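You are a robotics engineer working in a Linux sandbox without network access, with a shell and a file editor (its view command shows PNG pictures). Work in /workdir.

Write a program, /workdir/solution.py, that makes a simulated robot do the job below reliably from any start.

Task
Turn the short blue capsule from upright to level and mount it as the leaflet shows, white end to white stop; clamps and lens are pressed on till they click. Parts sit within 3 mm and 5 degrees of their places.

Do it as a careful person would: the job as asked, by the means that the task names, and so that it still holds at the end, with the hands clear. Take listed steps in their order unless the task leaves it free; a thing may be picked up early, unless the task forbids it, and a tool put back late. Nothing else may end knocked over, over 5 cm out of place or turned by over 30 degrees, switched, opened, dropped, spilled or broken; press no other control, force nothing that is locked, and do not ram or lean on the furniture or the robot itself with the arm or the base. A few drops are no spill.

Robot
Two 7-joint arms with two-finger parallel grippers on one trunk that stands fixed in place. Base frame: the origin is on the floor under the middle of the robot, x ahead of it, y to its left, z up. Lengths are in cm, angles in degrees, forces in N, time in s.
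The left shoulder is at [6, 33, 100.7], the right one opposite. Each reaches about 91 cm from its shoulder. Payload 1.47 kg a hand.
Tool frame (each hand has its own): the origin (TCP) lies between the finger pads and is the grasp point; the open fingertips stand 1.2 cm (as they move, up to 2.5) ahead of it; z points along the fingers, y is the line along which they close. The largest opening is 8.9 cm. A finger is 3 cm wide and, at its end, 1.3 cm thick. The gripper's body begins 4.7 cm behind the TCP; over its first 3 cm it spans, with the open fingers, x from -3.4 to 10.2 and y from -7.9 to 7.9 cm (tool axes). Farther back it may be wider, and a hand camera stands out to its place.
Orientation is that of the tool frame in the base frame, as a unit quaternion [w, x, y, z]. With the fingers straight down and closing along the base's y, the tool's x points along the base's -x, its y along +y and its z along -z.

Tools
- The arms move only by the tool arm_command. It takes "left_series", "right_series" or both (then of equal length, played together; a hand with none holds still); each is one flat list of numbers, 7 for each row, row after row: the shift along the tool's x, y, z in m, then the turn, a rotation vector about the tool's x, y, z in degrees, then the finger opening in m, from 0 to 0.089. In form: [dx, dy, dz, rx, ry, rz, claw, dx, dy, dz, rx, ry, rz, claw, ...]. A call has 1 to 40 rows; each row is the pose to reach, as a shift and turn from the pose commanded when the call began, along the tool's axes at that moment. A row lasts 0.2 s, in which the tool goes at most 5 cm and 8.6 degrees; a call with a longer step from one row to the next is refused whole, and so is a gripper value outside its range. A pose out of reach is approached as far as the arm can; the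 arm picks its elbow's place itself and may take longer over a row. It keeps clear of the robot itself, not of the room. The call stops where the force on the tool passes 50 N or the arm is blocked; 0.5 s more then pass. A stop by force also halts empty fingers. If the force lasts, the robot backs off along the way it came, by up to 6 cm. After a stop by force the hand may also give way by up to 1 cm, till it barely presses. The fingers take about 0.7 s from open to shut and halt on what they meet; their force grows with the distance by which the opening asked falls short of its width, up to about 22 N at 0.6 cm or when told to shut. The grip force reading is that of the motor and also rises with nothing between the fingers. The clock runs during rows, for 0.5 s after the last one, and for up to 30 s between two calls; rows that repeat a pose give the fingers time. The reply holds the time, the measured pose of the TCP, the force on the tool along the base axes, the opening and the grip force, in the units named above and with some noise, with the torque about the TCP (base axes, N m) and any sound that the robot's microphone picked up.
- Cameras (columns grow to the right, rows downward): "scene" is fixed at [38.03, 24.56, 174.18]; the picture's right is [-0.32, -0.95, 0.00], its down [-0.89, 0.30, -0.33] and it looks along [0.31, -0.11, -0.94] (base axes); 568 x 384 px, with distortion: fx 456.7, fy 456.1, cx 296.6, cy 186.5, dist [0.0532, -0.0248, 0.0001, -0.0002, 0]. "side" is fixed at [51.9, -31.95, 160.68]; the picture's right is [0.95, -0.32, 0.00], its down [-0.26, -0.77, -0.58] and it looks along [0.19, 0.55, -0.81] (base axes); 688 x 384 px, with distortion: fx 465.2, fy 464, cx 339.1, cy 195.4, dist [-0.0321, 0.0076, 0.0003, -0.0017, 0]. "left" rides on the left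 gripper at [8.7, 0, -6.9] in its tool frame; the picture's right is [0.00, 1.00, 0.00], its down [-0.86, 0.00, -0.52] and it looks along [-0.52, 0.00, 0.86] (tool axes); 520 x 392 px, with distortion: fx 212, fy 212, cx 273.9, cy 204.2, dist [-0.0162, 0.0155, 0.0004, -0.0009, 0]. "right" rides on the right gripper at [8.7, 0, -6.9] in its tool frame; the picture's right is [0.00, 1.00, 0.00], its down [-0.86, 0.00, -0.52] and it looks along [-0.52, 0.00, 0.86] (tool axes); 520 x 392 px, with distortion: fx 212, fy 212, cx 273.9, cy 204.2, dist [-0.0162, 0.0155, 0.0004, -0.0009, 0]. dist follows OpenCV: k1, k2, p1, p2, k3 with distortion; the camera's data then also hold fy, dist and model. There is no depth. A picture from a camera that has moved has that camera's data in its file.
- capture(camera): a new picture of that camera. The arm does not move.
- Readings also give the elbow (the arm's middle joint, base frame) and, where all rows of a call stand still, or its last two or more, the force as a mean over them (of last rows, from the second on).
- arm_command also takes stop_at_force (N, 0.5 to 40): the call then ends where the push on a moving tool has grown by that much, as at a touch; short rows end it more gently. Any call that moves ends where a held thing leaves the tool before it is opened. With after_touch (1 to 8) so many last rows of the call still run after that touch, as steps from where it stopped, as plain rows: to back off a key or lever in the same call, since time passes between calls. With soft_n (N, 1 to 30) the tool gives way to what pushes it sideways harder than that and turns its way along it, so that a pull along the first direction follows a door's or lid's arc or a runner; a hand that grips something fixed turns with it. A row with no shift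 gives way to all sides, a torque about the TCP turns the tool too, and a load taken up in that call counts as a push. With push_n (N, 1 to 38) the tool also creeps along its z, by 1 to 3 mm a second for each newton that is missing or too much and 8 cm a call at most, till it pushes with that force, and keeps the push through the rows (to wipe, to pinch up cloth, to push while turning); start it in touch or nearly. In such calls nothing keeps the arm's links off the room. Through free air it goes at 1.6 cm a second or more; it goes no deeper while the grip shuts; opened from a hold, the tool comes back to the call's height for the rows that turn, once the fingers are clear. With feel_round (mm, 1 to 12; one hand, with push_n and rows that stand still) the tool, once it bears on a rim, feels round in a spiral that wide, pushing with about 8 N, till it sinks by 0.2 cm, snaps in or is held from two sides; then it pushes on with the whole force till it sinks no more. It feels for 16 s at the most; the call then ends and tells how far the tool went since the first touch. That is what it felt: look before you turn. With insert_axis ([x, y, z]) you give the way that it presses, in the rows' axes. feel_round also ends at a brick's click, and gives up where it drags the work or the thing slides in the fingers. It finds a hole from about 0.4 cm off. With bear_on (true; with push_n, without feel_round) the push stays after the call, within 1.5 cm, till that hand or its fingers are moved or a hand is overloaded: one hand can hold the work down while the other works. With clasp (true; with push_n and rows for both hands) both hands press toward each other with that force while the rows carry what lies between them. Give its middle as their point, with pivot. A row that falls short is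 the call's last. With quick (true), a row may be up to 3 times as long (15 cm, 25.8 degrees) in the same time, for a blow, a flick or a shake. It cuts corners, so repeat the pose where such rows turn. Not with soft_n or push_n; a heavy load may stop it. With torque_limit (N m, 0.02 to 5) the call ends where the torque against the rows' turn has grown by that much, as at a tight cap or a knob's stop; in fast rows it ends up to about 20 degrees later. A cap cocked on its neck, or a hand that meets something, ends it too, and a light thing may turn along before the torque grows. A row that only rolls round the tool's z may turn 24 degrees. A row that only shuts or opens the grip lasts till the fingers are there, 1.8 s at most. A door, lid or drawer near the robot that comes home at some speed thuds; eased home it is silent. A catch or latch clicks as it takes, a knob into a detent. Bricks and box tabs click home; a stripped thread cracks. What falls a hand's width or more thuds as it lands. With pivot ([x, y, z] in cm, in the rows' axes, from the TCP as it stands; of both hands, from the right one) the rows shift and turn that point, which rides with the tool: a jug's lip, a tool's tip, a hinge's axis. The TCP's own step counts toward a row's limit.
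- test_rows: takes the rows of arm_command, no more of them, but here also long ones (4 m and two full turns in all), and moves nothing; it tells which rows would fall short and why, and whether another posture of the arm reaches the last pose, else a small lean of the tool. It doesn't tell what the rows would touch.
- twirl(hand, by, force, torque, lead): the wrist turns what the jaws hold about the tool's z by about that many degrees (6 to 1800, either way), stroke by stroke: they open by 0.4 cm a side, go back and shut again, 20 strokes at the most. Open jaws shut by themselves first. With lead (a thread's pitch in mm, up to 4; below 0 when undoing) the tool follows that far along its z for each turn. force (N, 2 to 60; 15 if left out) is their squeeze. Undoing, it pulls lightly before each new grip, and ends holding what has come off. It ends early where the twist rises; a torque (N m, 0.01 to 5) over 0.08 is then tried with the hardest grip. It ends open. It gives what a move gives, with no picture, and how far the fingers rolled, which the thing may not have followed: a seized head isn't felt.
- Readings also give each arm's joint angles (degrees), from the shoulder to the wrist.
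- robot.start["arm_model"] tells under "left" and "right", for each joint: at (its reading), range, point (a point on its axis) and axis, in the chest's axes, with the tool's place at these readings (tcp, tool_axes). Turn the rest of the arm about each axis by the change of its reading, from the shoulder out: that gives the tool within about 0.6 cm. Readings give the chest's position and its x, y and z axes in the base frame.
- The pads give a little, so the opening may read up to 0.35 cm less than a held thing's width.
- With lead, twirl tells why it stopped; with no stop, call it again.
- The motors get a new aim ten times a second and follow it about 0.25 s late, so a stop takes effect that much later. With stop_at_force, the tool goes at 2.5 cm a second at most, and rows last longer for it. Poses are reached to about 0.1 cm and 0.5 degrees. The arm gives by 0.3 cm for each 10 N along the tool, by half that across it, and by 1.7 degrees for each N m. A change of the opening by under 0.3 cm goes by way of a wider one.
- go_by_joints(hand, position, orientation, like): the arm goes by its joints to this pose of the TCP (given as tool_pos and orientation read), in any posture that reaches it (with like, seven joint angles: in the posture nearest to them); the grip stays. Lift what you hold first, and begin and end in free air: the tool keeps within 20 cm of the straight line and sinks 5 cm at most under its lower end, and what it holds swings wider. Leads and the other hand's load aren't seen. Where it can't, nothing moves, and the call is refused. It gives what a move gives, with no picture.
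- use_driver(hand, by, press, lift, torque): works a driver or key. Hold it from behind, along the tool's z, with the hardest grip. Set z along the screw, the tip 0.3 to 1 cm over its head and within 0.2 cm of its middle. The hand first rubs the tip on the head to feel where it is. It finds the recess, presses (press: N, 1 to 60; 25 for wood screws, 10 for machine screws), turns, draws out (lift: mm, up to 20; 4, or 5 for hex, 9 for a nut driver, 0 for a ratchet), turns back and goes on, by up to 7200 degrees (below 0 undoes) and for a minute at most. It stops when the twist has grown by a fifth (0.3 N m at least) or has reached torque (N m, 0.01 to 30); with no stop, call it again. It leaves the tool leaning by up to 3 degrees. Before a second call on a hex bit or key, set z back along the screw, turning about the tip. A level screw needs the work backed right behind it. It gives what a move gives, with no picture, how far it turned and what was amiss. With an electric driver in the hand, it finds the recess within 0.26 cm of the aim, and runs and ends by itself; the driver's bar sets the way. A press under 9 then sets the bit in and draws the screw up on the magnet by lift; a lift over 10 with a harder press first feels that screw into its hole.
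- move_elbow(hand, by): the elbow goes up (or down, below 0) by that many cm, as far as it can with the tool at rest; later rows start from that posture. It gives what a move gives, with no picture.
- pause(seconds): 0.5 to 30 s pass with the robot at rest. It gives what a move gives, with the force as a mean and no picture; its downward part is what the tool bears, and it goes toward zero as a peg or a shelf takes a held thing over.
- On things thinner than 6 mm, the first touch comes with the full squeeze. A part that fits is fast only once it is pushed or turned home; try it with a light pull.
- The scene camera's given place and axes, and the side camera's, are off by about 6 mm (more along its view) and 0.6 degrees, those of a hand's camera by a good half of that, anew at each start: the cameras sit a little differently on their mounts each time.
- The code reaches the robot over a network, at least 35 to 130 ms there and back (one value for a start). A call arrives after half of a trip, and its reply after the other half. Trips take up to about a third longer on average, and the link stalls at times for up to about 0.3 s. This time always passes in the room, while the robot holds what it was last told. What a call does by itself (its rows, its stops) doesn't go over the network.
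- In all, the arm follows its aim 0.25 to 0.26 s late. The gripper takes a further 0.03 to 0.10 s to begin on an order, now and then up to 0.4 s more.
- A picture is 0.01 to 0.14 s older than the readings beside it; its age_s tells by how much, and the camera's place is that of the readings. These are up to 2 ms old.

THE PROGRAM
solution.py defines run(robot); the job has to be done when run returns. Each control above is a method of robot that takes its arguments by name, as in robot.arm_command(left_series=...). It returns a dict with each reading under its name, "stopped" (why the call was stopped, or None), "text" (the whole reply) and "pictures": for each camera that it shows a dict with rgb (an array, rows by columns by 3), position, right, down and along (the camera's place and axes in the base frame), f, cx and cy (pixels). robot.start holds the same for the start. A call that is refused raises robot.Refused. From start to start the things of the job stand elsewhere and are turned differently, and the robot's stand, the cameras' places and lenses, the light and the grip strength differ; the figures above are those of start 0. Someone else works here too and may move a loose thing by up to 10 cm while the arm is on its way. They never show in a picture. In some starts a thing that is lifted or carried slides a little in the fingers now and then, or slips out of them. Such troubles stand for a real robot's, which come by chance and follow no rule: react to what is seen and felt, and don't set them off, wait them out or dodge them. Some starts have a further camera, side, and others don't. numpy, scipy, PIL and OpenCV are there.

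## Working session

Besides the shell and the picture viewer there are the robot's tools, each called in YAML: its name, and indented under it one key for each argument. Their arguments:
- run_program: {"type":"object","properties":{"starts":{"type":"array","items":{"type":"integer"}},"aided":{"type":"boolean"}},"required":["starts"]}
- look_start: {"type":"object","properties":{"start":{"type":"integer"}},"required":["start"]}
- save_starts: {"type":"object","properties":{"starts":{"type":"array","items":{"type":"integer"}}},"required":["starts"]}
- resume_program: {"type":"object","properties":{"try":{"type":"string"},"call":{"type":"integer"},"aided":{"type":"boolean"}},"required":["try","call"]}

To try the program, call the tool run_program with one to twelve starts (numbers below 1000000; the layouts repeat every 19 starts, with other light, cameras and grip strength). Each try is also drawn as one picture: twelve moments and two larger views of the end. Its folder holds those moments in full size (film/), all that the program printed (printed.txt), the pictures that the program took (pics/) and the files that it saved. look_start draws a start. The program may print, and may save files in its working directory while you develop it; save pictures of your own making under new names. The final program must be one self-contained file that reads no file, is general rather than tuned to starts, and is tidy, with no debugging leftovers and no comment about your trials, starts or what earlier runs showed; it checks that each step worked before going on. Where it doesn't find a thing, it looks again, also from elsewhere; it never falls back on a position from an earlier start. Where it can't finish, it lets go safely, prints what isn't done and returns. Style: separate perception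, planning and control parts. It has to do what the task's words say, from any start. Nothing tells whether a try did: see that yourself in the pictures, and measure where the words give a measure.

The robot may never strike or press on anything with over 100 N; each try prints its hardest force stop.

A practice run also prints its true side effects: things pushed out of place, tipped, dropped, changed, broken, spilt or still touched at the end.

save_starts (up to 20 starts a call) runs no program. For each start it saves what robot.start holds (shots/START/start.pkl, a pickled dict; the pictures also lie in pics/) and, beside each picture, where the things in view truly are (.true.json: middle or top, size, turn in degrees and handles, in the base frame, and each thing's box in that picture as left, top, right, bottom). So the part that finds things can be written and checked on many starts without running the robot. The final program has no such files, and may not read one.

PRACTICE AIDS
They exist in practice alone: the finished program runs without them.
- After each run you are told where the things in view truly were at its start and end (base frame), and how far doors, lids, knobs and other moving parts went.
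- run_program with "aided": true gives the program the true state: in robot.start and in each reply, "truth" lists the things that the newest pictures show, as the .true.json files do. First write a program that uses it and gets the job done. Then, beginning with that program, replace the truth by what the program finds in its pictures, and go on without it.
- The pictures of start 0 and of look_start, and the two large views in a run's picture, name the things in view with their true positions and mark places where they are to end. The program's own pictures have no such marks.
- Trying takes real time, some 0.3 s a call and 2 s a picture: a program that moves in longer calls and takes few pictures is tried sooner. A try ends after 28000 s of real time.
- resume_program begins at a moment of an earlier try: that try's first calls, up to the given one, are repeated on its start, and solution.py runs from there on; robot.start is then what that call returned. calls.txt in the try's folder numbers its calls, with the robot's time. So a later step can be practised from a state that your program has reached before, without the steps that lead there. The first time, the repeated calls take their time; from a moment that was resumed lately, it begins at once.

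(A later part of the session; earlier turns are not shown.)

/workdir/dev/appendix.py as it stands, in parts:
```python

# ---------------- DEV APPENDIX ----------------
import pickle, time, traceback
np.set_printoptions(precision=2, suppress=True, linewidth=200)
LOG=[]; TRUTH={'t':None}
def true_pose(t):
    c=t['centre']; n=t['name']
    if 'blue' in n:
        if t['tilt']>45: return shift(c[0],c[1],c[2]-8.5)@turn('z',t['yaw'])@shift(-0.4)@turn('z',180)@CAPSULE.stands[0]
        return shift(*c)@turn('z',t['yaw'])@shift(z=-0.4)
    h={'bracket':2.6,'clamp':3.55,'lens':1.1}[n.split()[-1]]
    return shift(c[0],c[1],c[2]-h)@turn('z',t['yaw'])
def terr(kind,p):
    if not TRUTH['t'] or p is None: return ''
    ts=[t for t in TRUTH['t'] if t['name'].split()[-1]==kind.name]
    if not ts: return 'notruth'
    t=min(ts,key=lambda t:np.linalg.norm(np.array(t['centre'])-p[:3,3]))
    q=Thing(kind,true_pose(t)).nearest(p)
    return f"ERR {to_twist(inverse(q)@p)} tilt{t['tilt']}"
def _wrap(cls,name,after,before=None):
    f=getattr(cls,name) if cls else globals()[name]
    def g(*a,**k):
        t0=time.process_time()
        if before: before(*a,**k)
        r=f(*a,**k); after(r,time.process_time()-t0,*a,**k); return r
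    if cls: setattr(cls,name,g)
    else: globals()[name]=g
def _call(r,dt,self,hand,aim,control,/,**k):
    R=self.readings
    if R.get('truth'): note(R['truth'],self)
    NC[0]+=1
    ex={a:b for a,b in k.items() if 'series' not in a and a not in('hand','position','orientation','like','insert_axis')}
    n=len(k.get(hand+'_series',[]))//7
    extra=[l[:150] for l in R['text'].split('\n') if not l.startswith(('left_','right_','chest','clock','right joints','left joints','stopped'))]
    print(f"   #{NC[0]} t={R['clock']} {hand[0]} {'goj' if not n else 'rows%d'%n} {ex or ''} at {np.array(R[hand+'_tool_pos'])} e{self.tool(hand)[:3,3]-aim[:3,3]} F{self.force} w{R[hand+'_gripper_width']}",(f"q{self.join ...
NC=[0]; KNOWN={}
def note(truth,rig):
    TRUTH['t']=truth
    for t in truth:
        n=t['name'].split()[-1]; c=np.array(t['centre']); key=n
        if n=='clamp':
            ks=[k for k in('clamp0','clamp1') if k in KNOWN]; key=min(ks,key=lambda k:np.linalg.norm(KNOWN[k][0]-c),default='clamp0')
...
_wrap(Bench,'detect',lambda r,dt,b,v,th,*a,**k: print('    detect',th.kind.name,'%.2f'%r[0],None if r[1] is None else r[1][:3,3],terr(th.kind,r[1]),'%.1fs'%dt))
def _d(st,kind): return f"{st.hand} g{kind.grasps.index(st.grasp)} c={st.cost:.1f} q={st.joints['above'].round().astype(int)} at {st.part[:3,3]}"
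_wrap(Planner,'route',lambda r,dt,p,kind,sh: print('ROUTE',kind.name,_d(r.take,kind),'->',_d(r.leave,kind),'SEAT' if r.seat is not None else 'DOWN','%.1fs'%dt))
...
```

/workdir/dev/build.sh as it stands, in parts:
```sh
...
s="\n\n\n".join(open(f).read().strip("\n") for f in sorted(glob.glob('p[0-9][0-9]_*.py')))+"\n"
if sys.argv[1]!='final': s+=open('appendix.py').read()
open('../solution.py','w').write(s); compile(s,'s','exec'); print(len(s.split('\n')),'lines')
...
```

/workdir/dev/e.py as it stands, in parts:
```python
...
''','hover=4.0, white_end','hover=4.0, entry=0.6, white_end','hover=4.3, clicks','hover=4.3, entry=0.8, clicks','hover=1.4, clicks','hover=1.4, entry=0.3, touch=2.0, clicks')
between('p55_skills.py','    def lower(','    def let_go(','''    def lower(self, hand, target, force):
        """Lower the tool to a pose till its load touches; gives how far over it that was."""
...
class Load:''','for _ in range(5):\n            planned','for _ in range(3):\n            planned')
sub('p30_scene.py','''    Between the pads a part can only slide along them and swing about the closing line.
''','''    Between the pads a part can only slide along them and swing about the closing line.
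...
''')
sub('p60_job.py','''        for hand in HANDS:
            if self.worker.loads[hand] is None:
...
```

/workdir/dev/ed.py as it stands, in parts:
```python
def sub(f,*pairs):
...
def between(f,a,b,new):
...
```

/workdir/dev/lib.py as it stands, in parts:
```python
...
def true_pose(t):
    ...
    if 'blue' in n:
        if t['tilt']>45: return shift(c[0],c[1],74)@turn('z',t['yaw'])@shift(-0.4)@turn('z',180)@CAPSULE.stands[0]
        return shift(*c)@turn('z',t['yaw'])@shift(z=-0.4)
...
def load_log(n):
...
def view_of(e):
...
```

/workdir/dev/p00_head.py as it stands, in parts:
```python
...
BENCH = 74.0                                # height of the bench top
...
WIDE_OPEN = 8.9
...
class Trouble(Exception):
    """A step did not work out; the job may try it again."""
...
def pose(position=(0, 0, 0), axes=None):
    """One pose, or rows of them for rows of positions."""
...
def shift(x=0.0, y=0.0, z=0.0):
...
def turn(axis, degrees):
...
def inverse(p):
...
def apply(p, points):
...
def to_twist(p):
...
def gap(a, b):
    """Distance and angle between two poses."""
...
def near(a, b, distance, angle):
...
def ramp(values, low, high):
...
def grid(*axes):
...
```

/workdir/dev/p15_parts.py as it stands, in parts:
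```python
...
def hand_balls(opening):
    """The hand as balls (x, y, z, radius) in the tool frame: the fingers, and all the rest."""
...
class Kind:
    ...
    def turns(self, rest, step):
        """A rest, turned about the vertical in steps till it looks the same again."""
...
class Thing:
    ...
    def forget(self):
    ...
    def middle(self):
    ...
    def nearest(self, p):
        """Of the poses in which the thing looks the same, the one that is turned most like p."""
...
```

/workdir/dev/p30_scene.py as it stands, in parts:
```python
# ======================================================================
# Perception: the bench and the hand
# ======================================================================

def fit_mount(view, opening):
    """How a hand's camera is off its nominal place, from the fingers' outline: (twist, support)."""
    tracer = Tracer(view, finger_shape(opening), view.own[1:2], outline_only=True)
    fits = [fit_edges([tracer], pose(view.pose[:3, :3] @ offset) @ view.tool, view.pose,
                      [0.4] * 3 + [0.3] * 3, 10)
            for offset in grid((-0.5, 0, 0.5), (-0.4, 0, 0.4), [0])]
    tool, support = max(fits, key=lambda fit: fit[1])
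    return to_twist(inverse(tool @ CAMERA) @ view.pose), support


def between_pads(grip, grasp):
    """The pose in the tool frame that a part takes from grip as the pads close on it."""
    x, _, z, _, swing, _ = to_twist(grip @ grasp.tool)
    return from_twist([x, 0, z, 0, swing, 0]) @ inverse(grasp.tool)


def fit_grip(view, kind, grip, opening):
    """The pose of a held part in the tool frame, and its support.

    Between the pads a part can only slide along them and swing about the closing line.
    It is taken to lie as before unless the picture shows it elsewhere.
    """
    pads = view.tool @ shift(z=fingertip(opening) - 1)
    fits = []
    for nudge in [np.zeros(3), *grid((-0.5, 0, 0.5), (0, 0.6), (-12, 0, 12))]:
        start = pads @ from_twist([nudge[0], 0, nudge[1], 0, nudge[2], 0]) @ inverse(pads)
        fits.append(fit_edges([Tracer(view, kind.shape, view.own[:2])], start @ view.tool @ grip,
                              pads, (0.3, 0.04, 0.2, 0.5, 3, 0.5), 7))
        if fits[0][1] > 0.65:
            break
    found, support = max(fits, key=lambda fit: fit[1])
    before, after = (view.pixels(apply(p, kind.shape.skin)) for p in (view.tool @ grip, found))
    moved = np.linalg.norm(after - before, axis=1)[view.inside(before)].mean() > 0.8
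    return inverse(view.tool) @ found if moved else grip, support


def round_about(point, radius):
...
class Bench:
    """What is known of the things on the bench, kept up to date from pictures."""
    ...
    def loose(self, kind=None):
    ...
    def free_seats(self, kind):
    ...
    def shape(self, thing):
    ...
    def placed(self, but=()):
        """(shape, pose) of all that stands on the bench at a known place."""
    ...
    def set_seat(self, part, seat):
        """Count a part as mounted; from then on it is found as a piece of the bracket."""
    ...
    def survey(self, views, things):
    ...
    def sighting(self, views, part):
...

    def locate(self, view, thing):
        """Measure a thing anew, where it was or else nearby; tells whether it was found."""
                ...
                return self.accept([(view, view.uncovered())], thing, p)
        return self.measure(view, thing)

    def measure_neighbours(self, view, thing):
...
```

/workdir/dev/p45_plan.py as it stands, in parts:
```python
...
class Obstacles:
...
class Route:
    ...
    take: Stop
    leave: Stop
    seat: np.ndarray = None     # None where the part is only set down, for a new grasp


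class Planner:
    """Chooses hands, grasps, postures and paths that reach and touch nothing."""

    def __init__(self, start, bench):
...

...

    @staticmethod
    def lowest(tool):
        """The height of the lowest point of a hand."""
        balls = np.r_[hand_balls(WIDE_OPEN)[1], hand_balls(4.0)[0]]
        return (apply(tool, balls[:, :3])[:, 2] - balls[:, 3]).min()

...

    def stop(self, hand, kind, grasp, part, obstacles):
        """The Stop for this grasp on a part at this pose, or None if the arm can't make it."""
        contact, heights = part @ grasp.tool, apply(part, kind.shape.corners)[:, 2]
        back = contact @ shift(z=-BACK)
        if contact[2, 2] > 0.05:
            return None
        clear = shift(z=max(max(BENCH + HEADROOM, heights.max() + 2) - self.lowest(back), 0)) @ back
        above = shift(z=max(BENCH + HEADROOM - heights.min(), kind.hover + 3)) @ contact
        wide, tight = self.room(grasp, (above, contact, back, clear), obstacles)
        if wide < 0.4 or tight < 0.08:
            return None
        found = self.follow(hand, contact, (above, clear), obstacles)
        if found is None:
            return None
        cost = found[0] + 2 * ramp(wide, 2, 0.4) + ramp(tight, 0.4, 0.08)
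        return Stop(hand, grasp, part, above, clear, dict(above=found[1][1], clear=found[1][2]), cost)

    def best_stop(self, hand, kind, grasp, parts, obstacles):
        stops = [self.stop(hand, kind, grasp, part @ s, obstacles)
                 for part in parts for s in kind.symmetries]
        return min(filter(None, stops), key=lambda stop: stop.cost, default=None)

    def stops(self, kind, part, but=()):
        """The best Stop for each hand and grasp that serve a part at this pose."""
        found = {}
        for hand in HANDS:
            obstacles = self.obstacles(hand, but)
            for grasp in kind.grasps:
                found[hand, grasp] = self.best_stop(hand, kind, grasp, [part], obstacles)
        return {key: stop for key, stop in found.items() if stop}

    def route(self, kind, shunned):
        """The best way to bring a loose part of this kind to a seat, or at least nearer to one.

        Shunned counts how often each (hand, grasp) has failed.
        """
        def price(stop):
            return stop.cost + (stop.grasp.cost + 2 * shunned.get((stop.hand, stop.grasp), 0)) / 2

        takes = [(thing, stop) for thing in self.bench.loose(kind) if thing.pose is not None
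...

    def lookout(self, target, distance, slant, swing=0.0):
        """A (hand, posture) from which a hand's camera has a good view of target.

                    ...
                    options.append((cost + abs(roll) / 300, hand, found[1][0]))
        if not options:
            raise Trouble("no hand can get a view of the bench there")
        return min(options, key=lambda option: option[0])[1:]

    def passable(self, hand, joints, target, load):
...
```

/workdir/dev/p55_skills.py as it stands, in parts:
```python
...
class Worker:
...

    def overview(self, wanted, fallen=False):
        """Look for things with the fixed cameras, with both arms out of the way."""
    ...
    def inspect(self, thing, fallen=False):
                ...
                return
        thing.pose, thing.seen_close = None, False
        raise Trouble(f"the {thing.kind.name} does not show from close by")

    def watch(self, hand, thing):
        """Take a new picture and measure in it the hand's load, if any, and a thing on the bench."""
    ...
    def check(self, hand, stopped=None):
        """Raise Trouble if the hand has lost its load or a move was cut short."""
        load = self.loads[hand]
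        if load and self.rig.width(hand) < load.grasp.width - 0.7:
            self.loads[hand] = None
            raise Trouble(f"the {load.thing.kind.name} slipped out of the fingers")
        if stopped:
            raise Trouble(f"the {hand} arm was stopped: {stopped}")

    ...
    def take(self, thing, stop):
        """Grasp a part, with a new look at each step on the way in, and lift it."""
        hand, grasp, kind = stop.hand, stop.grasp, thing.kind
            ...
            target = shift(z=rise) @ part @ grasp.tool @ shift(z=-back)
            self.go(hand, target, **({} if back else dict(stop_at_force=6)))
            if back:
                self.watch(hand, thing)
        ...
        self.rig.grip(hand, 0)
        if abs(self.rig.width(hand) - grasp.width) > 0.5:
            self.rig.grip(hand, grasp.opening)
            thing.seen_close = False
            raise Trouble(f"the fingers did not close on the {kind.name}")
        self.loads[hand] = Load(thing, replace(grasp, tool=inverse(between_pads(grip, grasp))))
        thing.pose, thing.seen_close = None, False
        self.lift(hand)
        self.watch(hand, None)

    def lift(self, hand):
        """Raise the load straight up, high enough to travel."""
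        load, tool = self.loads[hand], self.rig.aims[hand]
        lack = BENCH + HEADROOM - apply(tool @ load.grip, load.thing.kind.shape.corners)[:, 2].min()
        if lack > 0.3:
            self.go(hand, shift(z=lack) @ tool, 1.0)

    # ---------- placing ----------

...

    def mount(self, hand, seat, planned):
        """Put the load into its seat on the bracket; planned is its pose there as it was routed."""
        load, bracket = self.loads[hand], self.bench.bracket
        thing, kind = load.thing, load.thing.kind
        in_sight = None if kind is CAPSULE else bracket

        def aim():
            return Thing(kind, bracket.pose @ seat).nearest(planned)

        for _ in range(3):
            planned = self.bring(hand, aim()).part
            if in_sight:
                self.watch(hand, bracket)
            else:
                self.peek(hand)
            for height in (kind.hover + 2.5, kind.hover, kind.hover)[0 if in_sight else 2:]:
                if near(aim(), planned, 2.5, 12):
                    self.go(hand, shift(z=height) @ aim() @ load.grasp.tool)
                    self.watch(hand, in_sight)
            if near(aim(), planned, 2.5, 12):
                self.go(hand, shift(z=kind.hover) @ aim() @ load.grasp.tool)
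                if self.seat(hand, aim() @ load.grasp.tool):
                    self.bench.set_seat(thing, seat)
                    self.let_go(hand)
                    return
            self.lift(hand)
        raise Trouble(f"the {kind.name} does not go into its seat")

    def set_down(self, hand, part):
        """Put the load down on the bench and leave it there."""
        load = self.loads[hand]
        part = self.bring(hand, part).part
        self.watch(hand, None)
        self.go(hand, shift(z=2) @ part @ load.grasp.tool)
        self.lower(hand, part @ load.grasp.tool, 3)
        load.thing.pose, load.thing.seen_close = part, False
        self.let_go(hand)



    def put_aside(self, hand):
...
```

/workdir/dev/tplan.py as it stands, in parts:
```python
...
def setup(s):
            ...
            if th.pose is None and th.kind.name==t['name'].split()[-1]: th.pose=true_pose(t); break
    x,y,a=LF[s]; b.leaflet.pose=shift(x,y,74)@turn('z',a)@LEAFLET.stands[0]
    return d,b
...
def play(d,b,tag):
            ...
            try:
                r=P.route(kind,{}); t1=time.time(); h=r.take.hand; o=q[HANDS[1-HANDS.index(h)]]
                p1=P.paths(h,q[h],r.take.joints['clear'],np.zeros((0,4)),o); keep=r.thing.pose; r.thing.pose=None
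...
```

```bash
cd /workdir/dev; python - <<'E'
from ed import *
sub('p45_plan.py','''    leave: Stop
    seat: np.ndarray = None ''','''    leave: Stop
    cost: float
    seat: np.ndarray = None ''')
between('p45_plan.py','    def stop(self, hand','    def lookout(','''    def stop(self, hand, kind, grasp, part, obstacles):
        """The Stop for this grasp on a part at this pose, or None if the arm can't make it."""
        contact = part @ grasp.tool
        if contact[2, 2] > 0.05 or self.lowest(contact, grasp.width) < BENCH:
            return None
        back, heights = contact @ shift(z=-BACK), apply(part, kind.shape.corners)[:, 2]
        rise = max(BENCH + HEADROOM, heights.max() + 2) - self.lowest(back)
        clear = shift(z=max(rise, 0)) @ back
        above = shift(z=max(BENCH + HEADROOM - heights.min(), kind.hover + 3)) @ contact
        wide, tight = self.room(grasp, (above, contact, back, clear), obstacles)
        found = wide > 0.4 and tight > 0.08 and self.follow(hand, contact, (above, clear), obstacles)
        if not found:
            return None
        cost, (_, over, drawn_back) = found
        cost += 2 * ramp(wide, 2, 0.4) + ramp(tight, 0.4, 0.08)
        return Stop(hand, grasp, part, above, clear, dict(above=over, clear=drawn_back), cost)

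    def best_stop(self, hand, kind, grasp, part, obstacles):
        return cheapest(self.stop(hand, kind, grasp, part @ s, obstacles) for s in kind.symmetries)

    def footing(self, grasp, spot):
        """A spot on the bench, raised a little where the fingers reach below the part's foot."""
        lack = BENCH + 0.2 - self.lowest(spot @ grasp.tool, grasp.width)
        return shift(z=lack) @ spot if 0.1 < lack < 1.0 else spot

    def resting_places(self, thing):
        """Free points of the bench to set a part down at, the handiest first."""
        size = np.ptp(thing.kind.shape.corners, axis=0).max() / 2
        spots = grid(np.arange(57.0 + size / 3, 72, 3), np.arange(-33, 34, 3), [BENCH])
        balls = np.c_[spots + (0, 0, 3), np.zeros(len(spots))][:, None]
        room = Obstacles(self.bench.placed([thing]), ()).clearance(balls, bench=False) - size
        order = np.argsort((spots[:, 0] - 55) / 4 + np.abs(spots[:, 1]) / 6 + 4 * ramp(room, 8, 2))
        chosen = []
        for spot in spots[order[room[order] > 2]]:
            if len(chosen) < 6 and all(np.linalg.norm(spot - other) > 7 for other in chosen):
                chosen.append(spot)
        return chosen

    def lookout(''' [:-len('    def lookout(')])
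sub('p45_plan.py','''    @staticmethod
    def lowest(tool):
        """The height of the lowest point of a hand."""
        balls = np.r_[hand_balls(WIDE_OPEN)[1], hand_balls(4.0)[0]]
''','''    @staticmethod
    def lowest(tool, opening=4.0):
        """The height of the lowest point of a hand."""
        balls = np.concatenate(hand_balls(opening))
''','''class Planner:
    """Chooses hands, grasps, postures and paths that reach and touch nothing."""
''','''def cheapest(options):
    return min(filter(None, options), key=lambda option: option.cost, default=None)


class Planner:
    """Chooses postures and paths that reach and touch nothing."""
''')
open('p47_route.py','w').write('''class Router:
    """Chooses the hand and grasp that bring a part to a seat, or at least nearer to one.

    Where no one grasp serves both ends, the part is set down in between and grasped anew.
    Shunned counts how often each (hand, grasp) has failed.
    """

    RELAY = 4.0     # the cost of setting down in between

    def __init__(self, planner, thing, shunned):
        self.planner, self.thing, self.kind, self.shunned = planner, thing, thing.kind, shunned
        self.obstacles = {hand: planner.obstacles(hand, [thing]) for hand in HANDS}
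        self.places = planner.resting_places(thing)

    def price(self, stop):
        return stop.cost + stop.grasp.cost / 2 + self.shunned[stop.hand, stop.grasp]

    def stop(self, hand, grasp, part):
        return self.planner.best_stop(hand, self.kind, grasp, part, self.obstacles[hand])

    def stops(self, grasps, part):
        """The Stops of both hands with these grasps on the part at a pose, the best first."""
        stops = [self.stop(hand, grasp, part) for hand in HANDS for grasp in grasps]
        return sorted(filter(None, stops), key=self.price)

    def serves(self, grasp, rest):
        """Whether a grasp keeps the hand off the bench with the part in this rest."""
        spots = [self.planner.footing(grasp, shift(z=BENCH) @ rest @ s) for s in self.kind.symmetries]
        return any((spot @ grasp.tool)[2, 2] < 0.05
                   and self.planner.lowest(spot @ grasp.tool, grasp.width) > BENCH + 0.08
                   for spot in spots)

    def link(self, stops, spot):
        """The best Route from one of these Stops to a spot on the bench, or None."""
        pairs = [(stop, self.stop(stop.hand, stop.grasp, self.planner.footing(stop.grasp, spot)))
                 for stop in stops]
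        return cheapest(Route(self.thing, a, b, self.price(a) + b.cost) for a, b in pairs if b)

    def relays(self, takes, leaves, rests, to_beat=np.inf):
        """Routes to those spots on the bench from which one of the leaves can be reached."""
        routes = []
        for rest in rests:
            firsts, seconds = ([s for s in stops if self.serves(s.grasp, rest)][:5]
                               for stops in (takes, leaves))
            if not firsts or not seconds:
                continue
            least = self.price(firsts[0]) + self.price(seconds[0]) + self.RELAY
            spots = [pose(place) @ turned for place in self.places
                     for turned in self.kind.turns(rest, 30)]
            for spot in spots if least + 1 < to_beat else ():
                first = self.link(firsts, spot)
                second = first and self.link(seconds, spot)
                if second:
                    routes.append(replace(first, cost=first.cost + second.cost + self.RELAY))
                    to_beat = min(to_beat, routes[-1].cost)
                    if to_beat < least + 2.5:
                        break
        return routes

    def route(self):
        """The best Route, or None."""
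        planner, thing, kind = self.planner, self.thing, self.kind
        takes = self.stops(kind.grasps + kind.rescues * thing.fallen, thing.pose)
        seats = [(seat, stop) for seat in planner.bench.free_seats(kind)
                 for stop in self.stops(kind.grasps, planner.bench.bracket.pose @ seat)]
        routes = [Route(thing, take, leave, self.price(take) + self.price(leave), seat)
                  for take in takes for seat, leave in seats
                  if take.hand == leave.hand and take.grasp is leave.grasp]
        leaves = sorted((stop for _, stop in seats), key=self.price)
        routes += self.relays(takes, leaves, kind.rests, cheapest(routes).cost if routes else np.inf)
        if not routes and thing.fallen and self.places:     # first lay it down a handier way round
            spots = [pose(self.places[0]) @ turned for turned in kind.turns(kind.rests[-1], 90)]
            leaves = [self.stop(hand, grasp, planner.footing(grasp, spot))
                      for hand in HANDS for grasp in kind.rescues for spot in spots]
            leaves = {(stop.hand, stop.grasp): stop for stop in leaves if stop}.values()
            routes = self.relays(takes, sorted(leaves, key=self.price), kind.falls)
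        for route in sorted(routes, key=lambda route: route.cost)[:12]:
            if planner.paths(route.take.hand, PARKED, route.take.joints["clear"]):
                return route
        return None
''')

# ---------------- skills
between('p55_skills.py','    def overview(self','    def watch(self','''    def overview(self):
        """Views from the fixed cameras, with both arms out of the way."""
        for hand in HANDS:
            self.park(hand)
        views = [self.look(camera) for camera in self.fixed_cameras]
        for view in views if self.bench.bracket.seen_close else ():
            self.bench.align(view)
        return views

    def looks_at(self, target, distance, angles):
        """Views of a target from the hands' cameras, for each (slant, swing) that is in reach."""
        for slant, swing in angles:
            lookout = self.planner.lookout(target, distance, slant, swing)
            if lookout:
                hand, joints = lookout
                self.travel(hand, joints)
                self.rig.move(hand, self.rig.aims[hand])
                yield self.look(hand)

    def scan(self):
        """Lists of views of the bench: from the fixed cameras, then piece by piece from above."""
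        yield self.overview()
        for x, y in ((64, 0), (64, 32), (64, -32), (80, 25), (80, -25)):
            for view in self.looks_at(np.array([x, y, BENCH]), 42, [(15, 0)]):
                yield [view]

    def inspect(self, thing):
        """Measure a thing from close by, from other sides too if need be."""
        slant = 45 if thing.middle[2] > BENCH + 6 else 20
        for view in self.looks_at(thing.middle, 27, [(slant, 0), (40, 50), (40, -50)]):
            if self.bench.measure(view, thing):
                return
        thing.forget()
        raise Trouble(f"the {thing.kind.name} does not show from close by")

    def examine(self, part, place):
        """Look for a part near a place from three sides; tells whether it was found."""
        views = list(self.looks_at(place, 31, [(10, 0), (42, 65), (42, -65)]))
        if len(views) < 3:
            views += self.looks_at(place, 31, [(42, 0)])
        if views and gap(pose(place), self.bench.bracket.pose)[0] < 22:
            self.bench.locate(views[0], self.bench.bracket, 4.0)
        return len(views) > 1 and self.bench.examine(views, part, place)

    def track_down(self, part):
        """Find a part that is lost, however it lies."""
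        for k, views in enumerate(self.scan()):
            part.pose = self.bench.sighting(views, part)    # for now, to keep clear of it
            if part.pose is not None and self.examine(part, part.middle):
                return
            part.forget()
            if k == 0 and self.examine(part, self.bench.bracket.middle):
                return
        raise Trouble(f"the {part.kind.name} is nowhere to be seen")

''')
sub('p30_scene.py','''    def locate(self, view, thing):''','''    def locate(self, view, thing, radius=13.0):''','''        return self.measure(view, thing)
''','''        return self.measure(view, thing, radius)
''')
sub('p45_plan.py','''        if not options:
            raise Trouble("no hand can get a view of the bench there")
        return min(options, key=lambda option: option[0])[1:]
''','''        return min(options, key=lambda option: option[0])[1:] if options else None
''','''"""A (hand, posture) from which a hand's camera has a good view of target.''','''"""A (hand, posture) from which a hand's camera has a good view of target, or None.''')
sub('p55_skills.py','''            thing.pose, thing.seen_close = None, False
            raise Trouble(f"the {thing.kind.name} is no longer''','''            thing.forget()
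            raise Trouble(f"the {thing.kind.name} is no longer''',
'''        if load and self.rig.width(hand) < load.grasp.width - 0.7:
            self.loads[hand] = None
''','''        if load and self.rig.width(hand) < load.grasp.width - 0.8:
            self.loads[hand] = None
            for _ in range(2):      # a call that notices the loss ends early
                self.rig.grip(hand, load.grasp.opening)
''',
'''"""Grasp a part, with a new look at each step on the way in, and lift it."""''','''"""Grasp a part, with a new look at each step on the way in."""''',
'''            self.go(hand, target, **({} if back else dict(stop_at_force=6)))
''','''            self.go(hand, target, 0.5, stop_at_force=6)
''',
'''        if abs(self.rig.width(hand) - grasp.width) > 0.5:
            self.rig.grip(hand, grasp.opening)
            thing.seen_close = False
''','''        if abs(self.rig.width(hand) - grasp.width) > 0.6:
            self.rig.grip(hand, grasp.opening)
            thing.forget()
''','''        thing.pose, thing.seen_close = None, False
        self.lift(hand)
        self.watch(hand, None)
''','''        thing.forget()
''',
'''        """Raise the load straight up, high enough to travel."""''','''        """Raise the load straight up, high enough to travel, and see how it lies in the fingers."""''',
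'''            self.go(hand, shift(z=lack) @ tool, 1.0)
''','''            self.go(hand, shift(z=lack) @ tool, 1.0)
            self.watch(hand, None)
''',
'''        load = self.loads[hand]
        kind = load.thing.kind
        stop = self.planner.stop(hand, kind, load.grasp, part, self.planner.obstacles(hand))
        stop = stop or self.planner.best_stop(hand, kind, load.grasp, [part],
                                              self.planner.obstacles(hand))
''','''        self.lift(hand)
        load, obstacles = self.loads[hand], self.planner.obstacles(hand)
        kind = load.thing.kind
        stop = (self.planner.stop(hand, kind, load.grasp, part, obstacles)
                or self.planner.best_stop(hand, kind, load.grasp, part, obstacles))
''')
between('p55_skills.py','    def mount(self',None,'''    def mount(self, hand, seat, planned):
        """Put the load into its seat on the bracket; planned is its pose there as it was routed."""
        load, bracket = self.loads[hand], self.bench.bracket
        part, kind = load.thing, load.thing.kind
        in_sight = None if kind is CAPSULE else bracket

        def aim():
            return Thing(kind, bracket.pose @ seat).nearest(planned)

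        def line_up():
            """Bring the load to just over its seat; tells whether that stayed where it was."""
            if in_sight:
                self.watch(hand, bracket)
            else:
                self.peek(hand)
            for height in (kind.hover + 2.5, kind.hover, kind.hover)[0 if in_sight else 2:]:
                if not near(aim(), planned, 2.5, 12):
                    return False
                self.go(hand, shift(z=height) @ aim() @ load.grasp.tool)
                self.watch(hand, in_sight)
            if near(aim(), planned, 2.5, 12):
                self.go(hand, shift(z=kind.hover) @ aim() @ load.grasp.tool)
            return near(aim(), planned, 2.5, 12)

        here = self.rig.tool(hand)
        seated = near(here @ load.grip, aim(), 0.7, 6) and self.seat(hand, here)
        for _ in range(3):
            if not seated:
                planned = self.bring(hand, aim()).part
                seated = line_up() and self.seat(hand, aim() @ load.grasp.tool)
        if not seated:
            raise Trouble(f"the {kind.name} does not go into its seat")
        self.let_go(hand)
        self.confirm(hand, part, seat)

    def confirm(self, hand, part, seat):
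        """Count a part as mounted if a picture shows it in its seat."""
        bracket = self.bench.bracket
        part.pose = bracket.pose @ seat
        further = self.looks_at(part.middle, 27, [(25, 0), (40, 50), (40, -50)])
        for view in itertools.chain([self.look(hand)], further):
            self.bench.locate(view, bracket, 4.0)
            if self.bench.shows_seated(view, part, seat):
                return self.bench.set_seat(part, seat)
        part.forget()
        raise Trouble(f"the {part.kind.name} does not show in its seat")

    def set_down(self, hand, spot):
        """Put the load down on the bench and leave it there."""
        self.lift(hand)
        load = self.loads[hand]
        part = load.thing
        spot = self.bring(hand, self.planner.footing(load.grasp, spot)).part
        self.watch(hand, None)
        self.go(hand, shift(z=2) @ spot @ load.grasp.tool)
        self.lower(hand, spot @ load.grasp.tool, 3)
        part.pose = shift(z=BENCH - apply(spot, part.kind.shape.corners)[:, 2].min()) @ spot
        self.let_go(hand)

    def put_aside(self, hand):
        """Set the load down on any free spot that the hand reaches."""
        self.lift(hand)
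        load, obstacles = self.loads[hand], self.planner.obstacles(hand)
        kind = load.thing.kind
        for rest, place in itertools.product(kind.rests + kind.falls,
                                             self.planner.resting_places(load.thing)):
            spots = [self.planner.footing(load.grasp, pose(place) @ turned)
                     for turned in kind.turns(rest, 30)]
            stop = cheapest(self.planner.best_stop(hand, kind, load.grasp, spot, obstacles)
                            for spot in spots)
            if stop and stop.cost < 4:
                return self.set_down(hand, stop.part)
        raise Trouble(f"there is no place to put the {kind.name} down")

    def give_up(self, hand):
        """Lower the load straight down till it bears on something, and let it go there."""
        load, tool = self.loads[hand], self.rig.tool(hand)
        height = apply(tool @ load.grip, load.thing.kind.shape.corners)[:, 2].min() - BENCH
        self.lower(hand, shift(z=-height) @ tool, 4)
        self.let_go(hand)
''')
open('p60_job.py','w').write('''# ======================================================================
# The job
# ======================================================================

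class Job:
    """The leaflet's steps in their order, each tried again when it goes wrong."""

    STEPS = (CAPSULE, CLAMP, CLAMP, LENS)
    TRIES = 14      # for each step; setting a part down for a new grasp counts as one

    def __init__(self, robot):
        self.worker = Worker(robot)
        self.bench, self.planner = self.worker.bench, self.worker.planner
        self.shunned = collections.Counter()    # failures of each (hand, grasp)
        self.surveyed = False

    def find(self, kind):
        """Make sure of where the bracket and the loose parts of a kind are."""
        worker, bench, bracket = self.worker, self.bench, self.bench.bracket
        if bracket.pose is None:
            for views in worker.scan():
                bench.survey(views, [bracket] + bench.parts * (not self.surveyed))
                self.surveyed = True
                if bracket.pose is not None:
                    break
            else:
                raise Trouble("the bracket is nowhere to be seen")
        if not bracket.seen_close:
            worker.inspect(bracket)
        for part in bench.loose(kind) * 2:      # finding one clamp can put the other in doubt
            if part.pose is None:
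                worker.track_down(part)
            if kind.white_end and not part.seen_close:
                worker.inspect(part)

    def choose(self, kind):
        """The best route for a part of this kind; one that has fallen comes first."""
        parts = [part for part in self.bench.loose(kind) if part.pose is not None]
        for group in ([p for p in parts if p.fallen], [p for p in parts if not p.fallen]):
            route = cheapest(Router(self.planner, part, self.shunned).route() for part in group)
            if route:
                return route
        for part in parts:
            part.forget()
        raise Trouble(f"no way leads from the {kind.name} to its seat")

    def advance(self, kind):
        """Bring one part of this kind to its seat, or a step nearer to it."""
        self.find(kind)
        route = self.choose(kind)
        hand = route.take.hand
        try:
            self.worker.take(route.thing, route.take)
            if route.seat is None:
                self.worker.set_down(hand, route.leave.part)
            else:
                self.worker.mount(hand, route.seat, route.leave.part)
        except Trouble as trouble:
            self.shunned[hand, route.take.grasp] += not isinstance(trouble, Moved)
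            raise

    def attempt(self, action, *arguments):
        """Do something that may fail; tells whether it worked."""
        try:
            action(*arguments)
        except (Trouble, self.worker.rig.robot.Refused) as trouble:
            print(f"Trouble: {trouble}.")
            return False
        return True

    def clear_hands(self):
        """Get both hands empty and clear of the things."""
        worker = self.worker
        for hand in HANDS:
            for release in (worker.put_aside, worker.put_aside, worker.give_up):
                if worker.loads[hand]:
                    self.attempt(release, hand)
            self.attempt(worker.draw_back, hand)

    def step(self, kind):
        """Mount one part of this kind; tells whether that was done."""
        count = len(self.bench.loose(kind))
        for _ in range(self.TRIES):
            if not self.attempt(self.advance, kind):
                self.clear_hands()
            if len(self.bench.loose(kind)) < count:
                return True
        return False

    def run(self):
        self.clear_hands()
        done = all(self.step(kind) for kind in self.STEPS)
        for hand in HANDS:
            self.attempt(self.worker.park, hand)
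        if done:
            print("Done: capsule, both clamps and lens are mounted.")
        else:
            print("Not mounted:", ", ".join(part.kind.name for part in self.bench.loose()))


def run(robot):
    Job(robot).run()
''')
open('appendix.py','w').write('''

# ---------------- DEV APPENDIX ----------------
import pickle, time, traceback, builtins
np.set_printoptions(precision=2, suppress=True, linewidth=200)
LOG=[]; TRUTH={'t':None}; LOGF=open('log.txt','w'); DROP={}
def log(*a): builtins.print(*a,file=LOGF,flush=True)
def print(*a): builtins.print(*a); log('>>',*a)
def true_pose(t):
    c=t['centre']; n=t['name']
    if 'blue' in n:
        if t['tilt']==90 and c[2]>82: return shift(c[0],c[1],74)@turn('z',t['yaw']+180)@CAPSULE.stand
        return shift(*c)@turn('z',t['yaw'])@shift(z=-0.4) if t['tilt']<3 else None
    h={'bracket':2.6,'clamp':3.55,'lens':1.1}[n.split()[-1]]
    return shift(c[0],c[1],c[2]-h)@turn('z',t['yaw']) if t['tilt']<4 else None
def terr(kind,p):
    if not TRUTH['t'] or p is None: return ''
    ts=[t for t in TRUTH['t'] if t['name'].split()[-1]==kind.name]
    if not ts: return 'notruth'
    m=apply(p,kind.shape.centre); t=min(ts,key=lambda t:np.linalg.norm(np.array(t['centre'])-m))
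    if true_pose(t) is None: return f"ERRC {m-t['centre']} tilt {np.degrees(np.arccos(p[2,2])):.0f} vs {t['tilt']} yaw {np.degrees(np.arctan2(p[1,0],p[0,0])):.0f} vs {t['yaw']} z{t['centre'][2]}"
    q=Thing(kind,true_pose(t)).nearest(p)
    return f"ERR {to_twist(inverse(q)@p)} tilt{t['tilt']}"
def _wrap(cls,name,after,before=None):
    f=getattr(cls,name) if cls else globals()[name]
    def g(*a,**k):
        t0=time.process_time()
        if before: before(*a,**k)
        r=f(*a,**k); after(r,time.process_time()-t0,*a,**k); return r
    if cls: setattr(cls,name,g)
    else: globals()[name]=g
def _call(r,dt,self,hand,aim,control,/,**k):
    R=self.readings
    if R.get('truth'): note(R['truth'],self)
    NC[0]+=1
    ex={a:b for a,b in k.items() if 'series' not in a and a not in('hand','position','orientation','like','insert_axis')}
    n=len(k.get(hand+'_series',[]))//7
    extra=[l[:150] for l in R['text'].split('\\n') if not l.startswith(('left_','right_','chest','clock','right joints','left joints','stopped'))]
    log(f"   #{NC[0]} t={R['clock']} {hand[0]} {'goj' if not n else 'rows%d'%n} {ex or ''} at {np.array(R[hand+'_tool_pos'])} e{self.tool(hand)[:3,3]-aim[:3,3]} F{self.force} w{R[hand+'_gripper_width']}",(f"q{self.joints(hand).round().astype(int)}" if not n else ''),(r[:110] if r else ''),extra or '')
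NC=[0]; KNOWN=[]
def note(truth,rig):
    TRUTH['t']=truth
    for t in truth:
        c=np.array(t['centre']); n=t['name'].split()[-1]
        if any(rig.claws[h]==0 and rig.width(h)>1 and np.linalg.norm(rig.tool(h)[:3,3]-c)<7 for h in HANDS): continue
        if not any(k[0]==n and np.linalg.norm(k[1]-c)<0.5 and abs(k[2]-t['tilt'])<8 for k in KNOWN):
            KNOWN.append((n,c,t['tilt'])); log('STATE',n,c,t['tilt'],t['yaw'])
_wrap(Rig,'call',_call)
def _picture(self,camera):
    r=self.robot.capture(camera=camera); NC[0]+=1
    if r.get('truth'): note(r['truth'],self)
    return r['pictures'][camera]
Rig.picture=_picture
def _look(v,dt,self,cam):
    LOG.append(dict(cam=cam,rgb=v.rgb.astype('uint8'),pose=v.pose,focal=v.focal,centre=v.centre,lens=v.lens,arms=v.arms,tool=v.tool,truth=TRUTH['t'],width=self.rig.width(cam) if cam in HANDS else None,
        load=(self.loads[cam].thing.kind.name,self.loads[cam].grip) if self.loads.get(cam) else None,things=[(t.kind.name,t.pose,t.seen_close,t.seat) for t in self.bench.things]))
    log(f"  look {len(LOG)-1} {cam} {dt:.1f}s", np.median(self.mounts[cam],axis=0) if cam in HANDS and 0<len(self.mounts[cam])<3 and not self.loads[cam] else '')
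_wrap(Worker,'look',_look)
_KS={k.shape:k for k in(BRACKET,CAPSULE,CLAMP,LENS)}
def _found(tag):
    def f(r,dt,*a):
        k=_KS.get([x for x in a if isinstance(x,Shape)][0],BRACKET)
        log('   ',tag,k.name,'%.2f'%r[0],None if r[1] is None else r[1][:3,3],terr(k,r[1]),'%.1fs'%dt)
    return f
_wrap(None,'search_bench',_found('search')); _wrap(None,'search_space',_found('SPACE'))
_wrap(None,'fit_edges',lambda r,dt,tr,*a: log('    FREEFIT %.2f'%r[1],terr(_KS[tr[0].shape],r[0])) if len(tr)>1 else None)
_wrap(None,'white_contrast',lambda r,dt,*a: log('    white %.2f'%r) if abs(r)<0.7 and r else None)
_wrap(None,'fit_mount',lambda r,dt,v,o: log('    mount',r[0],'%.2f'%r[1]) if r[1]<0.75 else None)
_wrap(None,'fit_grip',lambda r,dt,v,kind,grip,o: log('    grip',kind.name,'d',to_twist(r[0]@inverse(grip)),'%.2f'%r[1],terr(kind,v.tool@r[0]),'%.1fs'%dt))
_wrap(Bench,'refine',lambda r,dt,b,v,th,start,play: log('    refine',th.kind.name,r[0][:3,3],'d',to_twist(inverse(start)@r[0])[[0,1,2,5]],'%.2f'%r[1],terr(th.kind,r[0])))
_wrap(Bench,'settled',lambda r,dt,b,k,p: log('    SETTLED',k.name,r[:3,3],r[2,:3],terr(k,r)))
_wrap(Bench,'shows_seated',lambda r,dt,b,v,p,s: log('    SHOWS',p.kind.name,r))
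def _d(st,kind): return f"{st.hand} g{(kind.grasps+kind.rescues).index(st.grasp)} c={st.cost:.1f} q={st.joints['above'].round().astype(int)} at {st.part[:3,3]} up{st.part[2,:3].round(1)}"
_wrap(Job,'choose',lambda r,dt,j,kind: log('ROUTE',kind.name,_d(r.take,kind),'->',_d(r.leave,kind),'SEAT' if r.seat is not None else 'DOWN','%.1fs'%dt))
for _n in('lower','holds','press','seat'): _wrap(Worker,_n,lambda r,dt,*a,_n=_n: log('  ',_n.upper(),'=',r))
for _n in('take','mount','set_down','inspect','examine','track_down','overview','confirm','put_aside','give_up'): _wrap(Worker,_n,lambda *a,**k:None,lambda *a,_n=_n,**k: log('==',_n))
_run=run
def run(robot):
    TRUTH['t']=robot.start.get('truth')
    try: _run(robot)
    except Exception: print(traceback.format_exc())
    log('CPU',time.process_time())
    pickle.dump(LOG,open('log.pkl','wb'))
''')
s=open('lib.py').read().replace("return shift(c[0],c[1],74)@turn('z',t['yaw'])@shift(-0.4)@turn('z',180)@CAPSULE.stands[0]","return shift(c[0],c[1],74)@turn('z',t['yaw']+180)@CAPSULE.stand").replace('LEAFLET.stands[0]','LEAFLET.stand'); open('lib.py','w').write(s)
s=open('tplan.py').read().replace('LEAFLET.stands[0]','LEAFLET.stand').replace("r=P.route(kind,{});","r=cheapest(Router(P,p,collections.Counter()).route() for p in b.loose(kind));").replace("kind.grasps.index","(kind.grasps+kind.rescues).index"); open('tplan.py','w').write(s)
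E
./build.sh; export OMP_NUM_THREADS=1 OPENBLAS_NUM_THREADS=1; cat ev.py; python tplan.py 10 12
```

```text
2156 lines
exec(open('lib.py').read())
def evaluate(names,kinds=None,verbose=True):
  rng=np.random.default_rng(0); R={}
  for n in names:
    for i,e in enumerate(load_log(n)):
        if e['tool'] is None or not e['truth']: continue
        v=view_of(e); b=bench_of(e)
        for t in e['truth']:
            kind=KINDS.get(t['name'].split()[-1])
            if kind in(None,LEAFLET) or kinds and kind not in kinds: continue
            T=true_pose(t)
            if e['load'] and e['load'][0]==kind.name and gap(T,v.tool)[0]<9 and t['centre'][2]>78:
                if t['tilt']>3: continue
                g,s=fit_grip(v,kind,e['load'][1],e['width']); p=v.tool@g; key=kind.name+' held'
            else:
                if t['tilt']>3 and kind is not CAPSULE: continue
                ths=[x for x in b.things if x.kind is kind and x.pose is not None and x.seat is None and gap(x.pose,T)[0]<2.5]
                if not ths or np.linalg.norm(T[:3,3]-v.eye)>35: continue
                if v.inside(v.pixels(apply(T,kind.shape.skin))).mean()<0.6: continue
                T[2,3]=ths[0].pose[2,3]
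                st=pose(T[:3,3]+(*rng.normal(0,0.15,2),0))@turn('z',rng.normal(0,1))@pose(-T[:3,3])@T
                p,s=b.refine(v,ths[0],st,0.3); key=kind.name
            if s<0.3: continue
            err=to_twist(inverse(Thing(kind,T).nearest(p))@p); R.setdefault(key,[]).append(np.r_[err,s])
            if verbose: print(n,i,key,err,'%.2f'%s)
  for k,a in R.items():
    a=np.array(a); print(k,len(a),'mean',a.mean(0),'sd',a.std(0),'max',np.abs(a).max(0)[:6],'minsup %.2f'%a[:,6].min())
if __name__=='__main__':
  evaluate(sys.argv[1:],verbose=False)
10  look right [60.73 -3.68 93.39] [ 34.  22.  -0.  99. -26.  49. 130.] 2 0.3s
10  look right [ 53.29 -21.35 100.34] [  17.  -13.    1.  133.  -24.   38. -130.] 1 0.3s
10   capsule l g34 w5.6 gc1.4 tilt50 c=0.2 q=[ 55  49  -3  65 -54  45 -96] -> l g34 w5.6 gc1.4 tilt40 c=0.8 q=[ 47  61   5  56   8  24 -18] DOWN [ 59.83 -33.   120.  ] 2 1 2.1s 0.4s
10   capsule r g15 w5.6 gc0.0 tilt0 c=0.0 q=[   0   19    0  109    0   52 -120] -> r g15 w5.6 gc0.0 tilt0 c=0.0 q=[ 22  46   1  66  -1  68 -22] SEAT 1 1 2.1s 0.3s
10   clamp l g0 w2.8 gc0.0 tilt0 c=0.0 q=[  7  20   1  96  -1  63 -60] -> l g0 w2.8 gc0.0 tilt0 c=0.0 q=[26 25  2 90 -1 65 28] DOWN [ 58.31   6.   180.  ] 1 2 3.3s 0.3s
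10   clamp r g0 w2.8 gc0.0 tilt0 c=0.0 q=[38 39 -2 67  1 73 36] -> r g0 w2.8 gc0.0 tilt0 c=0.0 q=[ 20  33   0  78   0  69 -24] SEAT 1 1 6.7s 0.2s
10   clamp l g1 w2.8 gc0.2 tilt10 c=0.0 q=[  10   39   -3   70   -8   67 -114] -> l g1 w2.8 gc0.2 tilt10 c=0.0 q=[24 34  2 75  3 81 25] DOWN [ 58.31   6.   180.  ] 1 1 1.0s 0.3s
10   clamp r g2 w2.8 gc0.2 tilt10 c=0.0 q=[39 31  0 83 -7 59 42] -> r g2 w2.8 gc0.2 tilt10 c=0.1 q=[ 22  44   2  62   3  65 -23] SEAT 1 1 1.1s 0.2s
10   lens l g2 w2.2 gc0.2 tilt10 c=0.2 q=[19 36  1 84 -2 50 10] -> l g2 w2.2 gc0.2 tilt10 c=0.8 q=[33 53  0 55  0 62 -2] SEAT 1 2 4.3s 0.2s
11  look left [65.49 21.92 93.39] [   1.   19.    4.  103.   25.   48. -130.] 1 0.3s
11  look right [ 65.36 -21.19 100.34] [  18.    9.   -3.  109.  -22.   40. -134.] 1 0.3s
11   capsule r g17 w5.6 gc0.4 tilt90 c=0.8 q=[  28   37   -3  103 -110   72  144] -> r g17 w5.6 gc0.4 tilt0 c=0.0 q=[27 32 -1 89  0 59 26] DOWN [59.83 -6.    0.  ] 1 1 1.8s 0.3s
11   capsule l g15 w5.6 gc0.0 tilt0 c=0.0 q=[36 44  0 68  0 67 36] -> l g15 w5.6 gc0.0 tilt0 c=0.0 q=[16 41  1 73 -1 65  0] SEAT 1 1 2.1s 0.4s
11   clamp l g0 w2.8 gc0.0 tilt0 c=0.0 q=[   1   24    0   91    0   65 -102] -> l g0 w2.8 gc0.0 tilt0 c=0.0 q=[15 28  1 85 -1 67  0] SEAT 1 2 2.8s 0.3s
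11   clamp l g2 w2.8 gc0.2 tilt10 c=0.0 q=[ 12  24  -3  91  -8  70 122] -> l g2 w2.8 gc0.2 tilt10 c=0.0 q=[16 40  1 69 -1 61  0] SEAT 1 2 0.9s 0.3s
11   lens r g3 w2.2 gc0.6 tilt20 c=3.1 q=[ 27  62 -11  43  17  56 158] -> r g3 w2.2 gc0.6 tilt20 c=1.9 q=[ 34  58   2  49  10  55 147] SEAT 1 2 3.7s 0.3s
```

```bash
cd /workdir/dev; export OMP_NUM_THREADS=1 OPENBLAS_NUM_THREADS=1; cat > tsurv.py <<'E'
exec(open('lib.py').read())
for n in sys.argv[1:]:
    L=load_log(n); vs=[view_of(e) for e in L[:2] if e['tool'] is None]; T={}
    for e in L[:3]:
        for t in e['truth']: T[t['name'],tuple(t['centre'])]=t
    b=Bench(); t0=time.time(); b.survey(vs,b.things[1:]); out=[]
    for th in b.things[1:]:
        ts=[true_pose(t) for t in T.values() if t['name'].split()[-1]==th.kind.name]
        out.append(th.kind.name+(' NONE' if th.pose is None else ' %.1f/%.0f'%min(gap(Thing(th.kind,q).nearest(th.pose),th.pose) for q in ts)))
    t1=time.time()
    for i in (len(vs),len(vs)+1):
        e=L[i]; v=view_of(e); th=b.things[1+i-len(vs)]; ok=b.measure(v,th); q=[true_pose(t) for t in T.values() if t['name'].split()[-1]==th.kind.name][0]
        out.append(f'| {ok} %.2f/%.1f'%gap(q,th.pose))
    print(n,len(vs),*out,'%.1fs %.1fs'%(t1-t0,time.time()-t1))
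E
python tsurv.py 23_0 23_2 23_3 23_5 23_6 23_7 > o1.txt & python tsurv.py 23_8 23_9 23_10 23_11 23_12 23_13 > o2.txt; wait; cat o1.txt o2.txt
```

```text
23_0 2 bracket 0.4/1 capsule 0.3/4 clamp 1.4/1 clamp 0.6/2 lens 1.4/0 | True 0.11/0.4 | False 0.30/4.0 11.5s 5.5s
23_2 2 bracket 1.2/1 capsule 1.1/0 clamp 0.9/0 clamp 1.1/2 lens 1.4/0 | True 0.23/0.7 | False 1.13/0.4 3.8s 1.4s
23_3 2 bracket 1.8/0 capsule 1.1/5 clamp 1.3/1 clamp 2.4/2 lens 1.3/0 | False 1.83/0.1 | False 1.06/4.9 6.3s 0.8s
23_5 2 bracket 0.4/1 capsule 0.4/176 clamp 0.8/2 clamp 0.5/0 lens 0.3/0 | True 0.18/0.1 | False 0.41/176.4 4.7s 1.1s
23_6 2 bracket 0.2/0 capsule 0.3/1 clamp 1.3/0 clamp 0.4/2 lens 0.4/0 | True 0.06/0.5 | False 0.34/1.0 8.7s 1.2s
23_7 2 bracket 1.0/0 capsule 1.0/3 clamp 0.9/0 clamp 1.7/3 lens 1.2/0 | True 0.04/0.1 | False 1.05/2.7 7.7s 1.0s
23_8 2 bracket 1.8/0 capsule 0.5/4 clamp 1.9/1 clamp 0.5/1 lens 0.5/0 | True 0.07/0.2 | False 0.49/4.2 13.2s 5.1s
23_9 2 bracket 0.7/0 capsule 0.7/2 clamp 0.9/5 clamp 0.7/1 lens 1.7/0 | False 0.69/0.1 | False 0.73/2.4 5.7s 1.2s
23_10 2 bracket 0.4/1 capsule 0.3/160 clamp 0.3/1 clamp 0.3/1 lens 0.3/0 | False 0.40/0.9 | False 0.32/160.4 6.9s 1.3s
23_11 2 bracket 1.0/1 capsule 0.2/0 clamp 1.9/1 clamp 1.7/1 lens 1.7/0 | False 1.02/0.7 | False 0.17/0.4 8.9s 1.1s
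23_12 2 bracket 0.8/1 capsule 1.2/5 clamp 0.6/1 clamp 1.1/4 lens 1.1/0 | False 0.79/0.6 | False 1.23/4.9 5.9s 1.1s
23_13 2 bracket 1.2/1 capsule 1.3/1 clamp 1.2/0 clamp 0.9/3 lens 1.1/0 | True 0.13/0.5 | True 0.38/1.2 5.7s 0.9s
```

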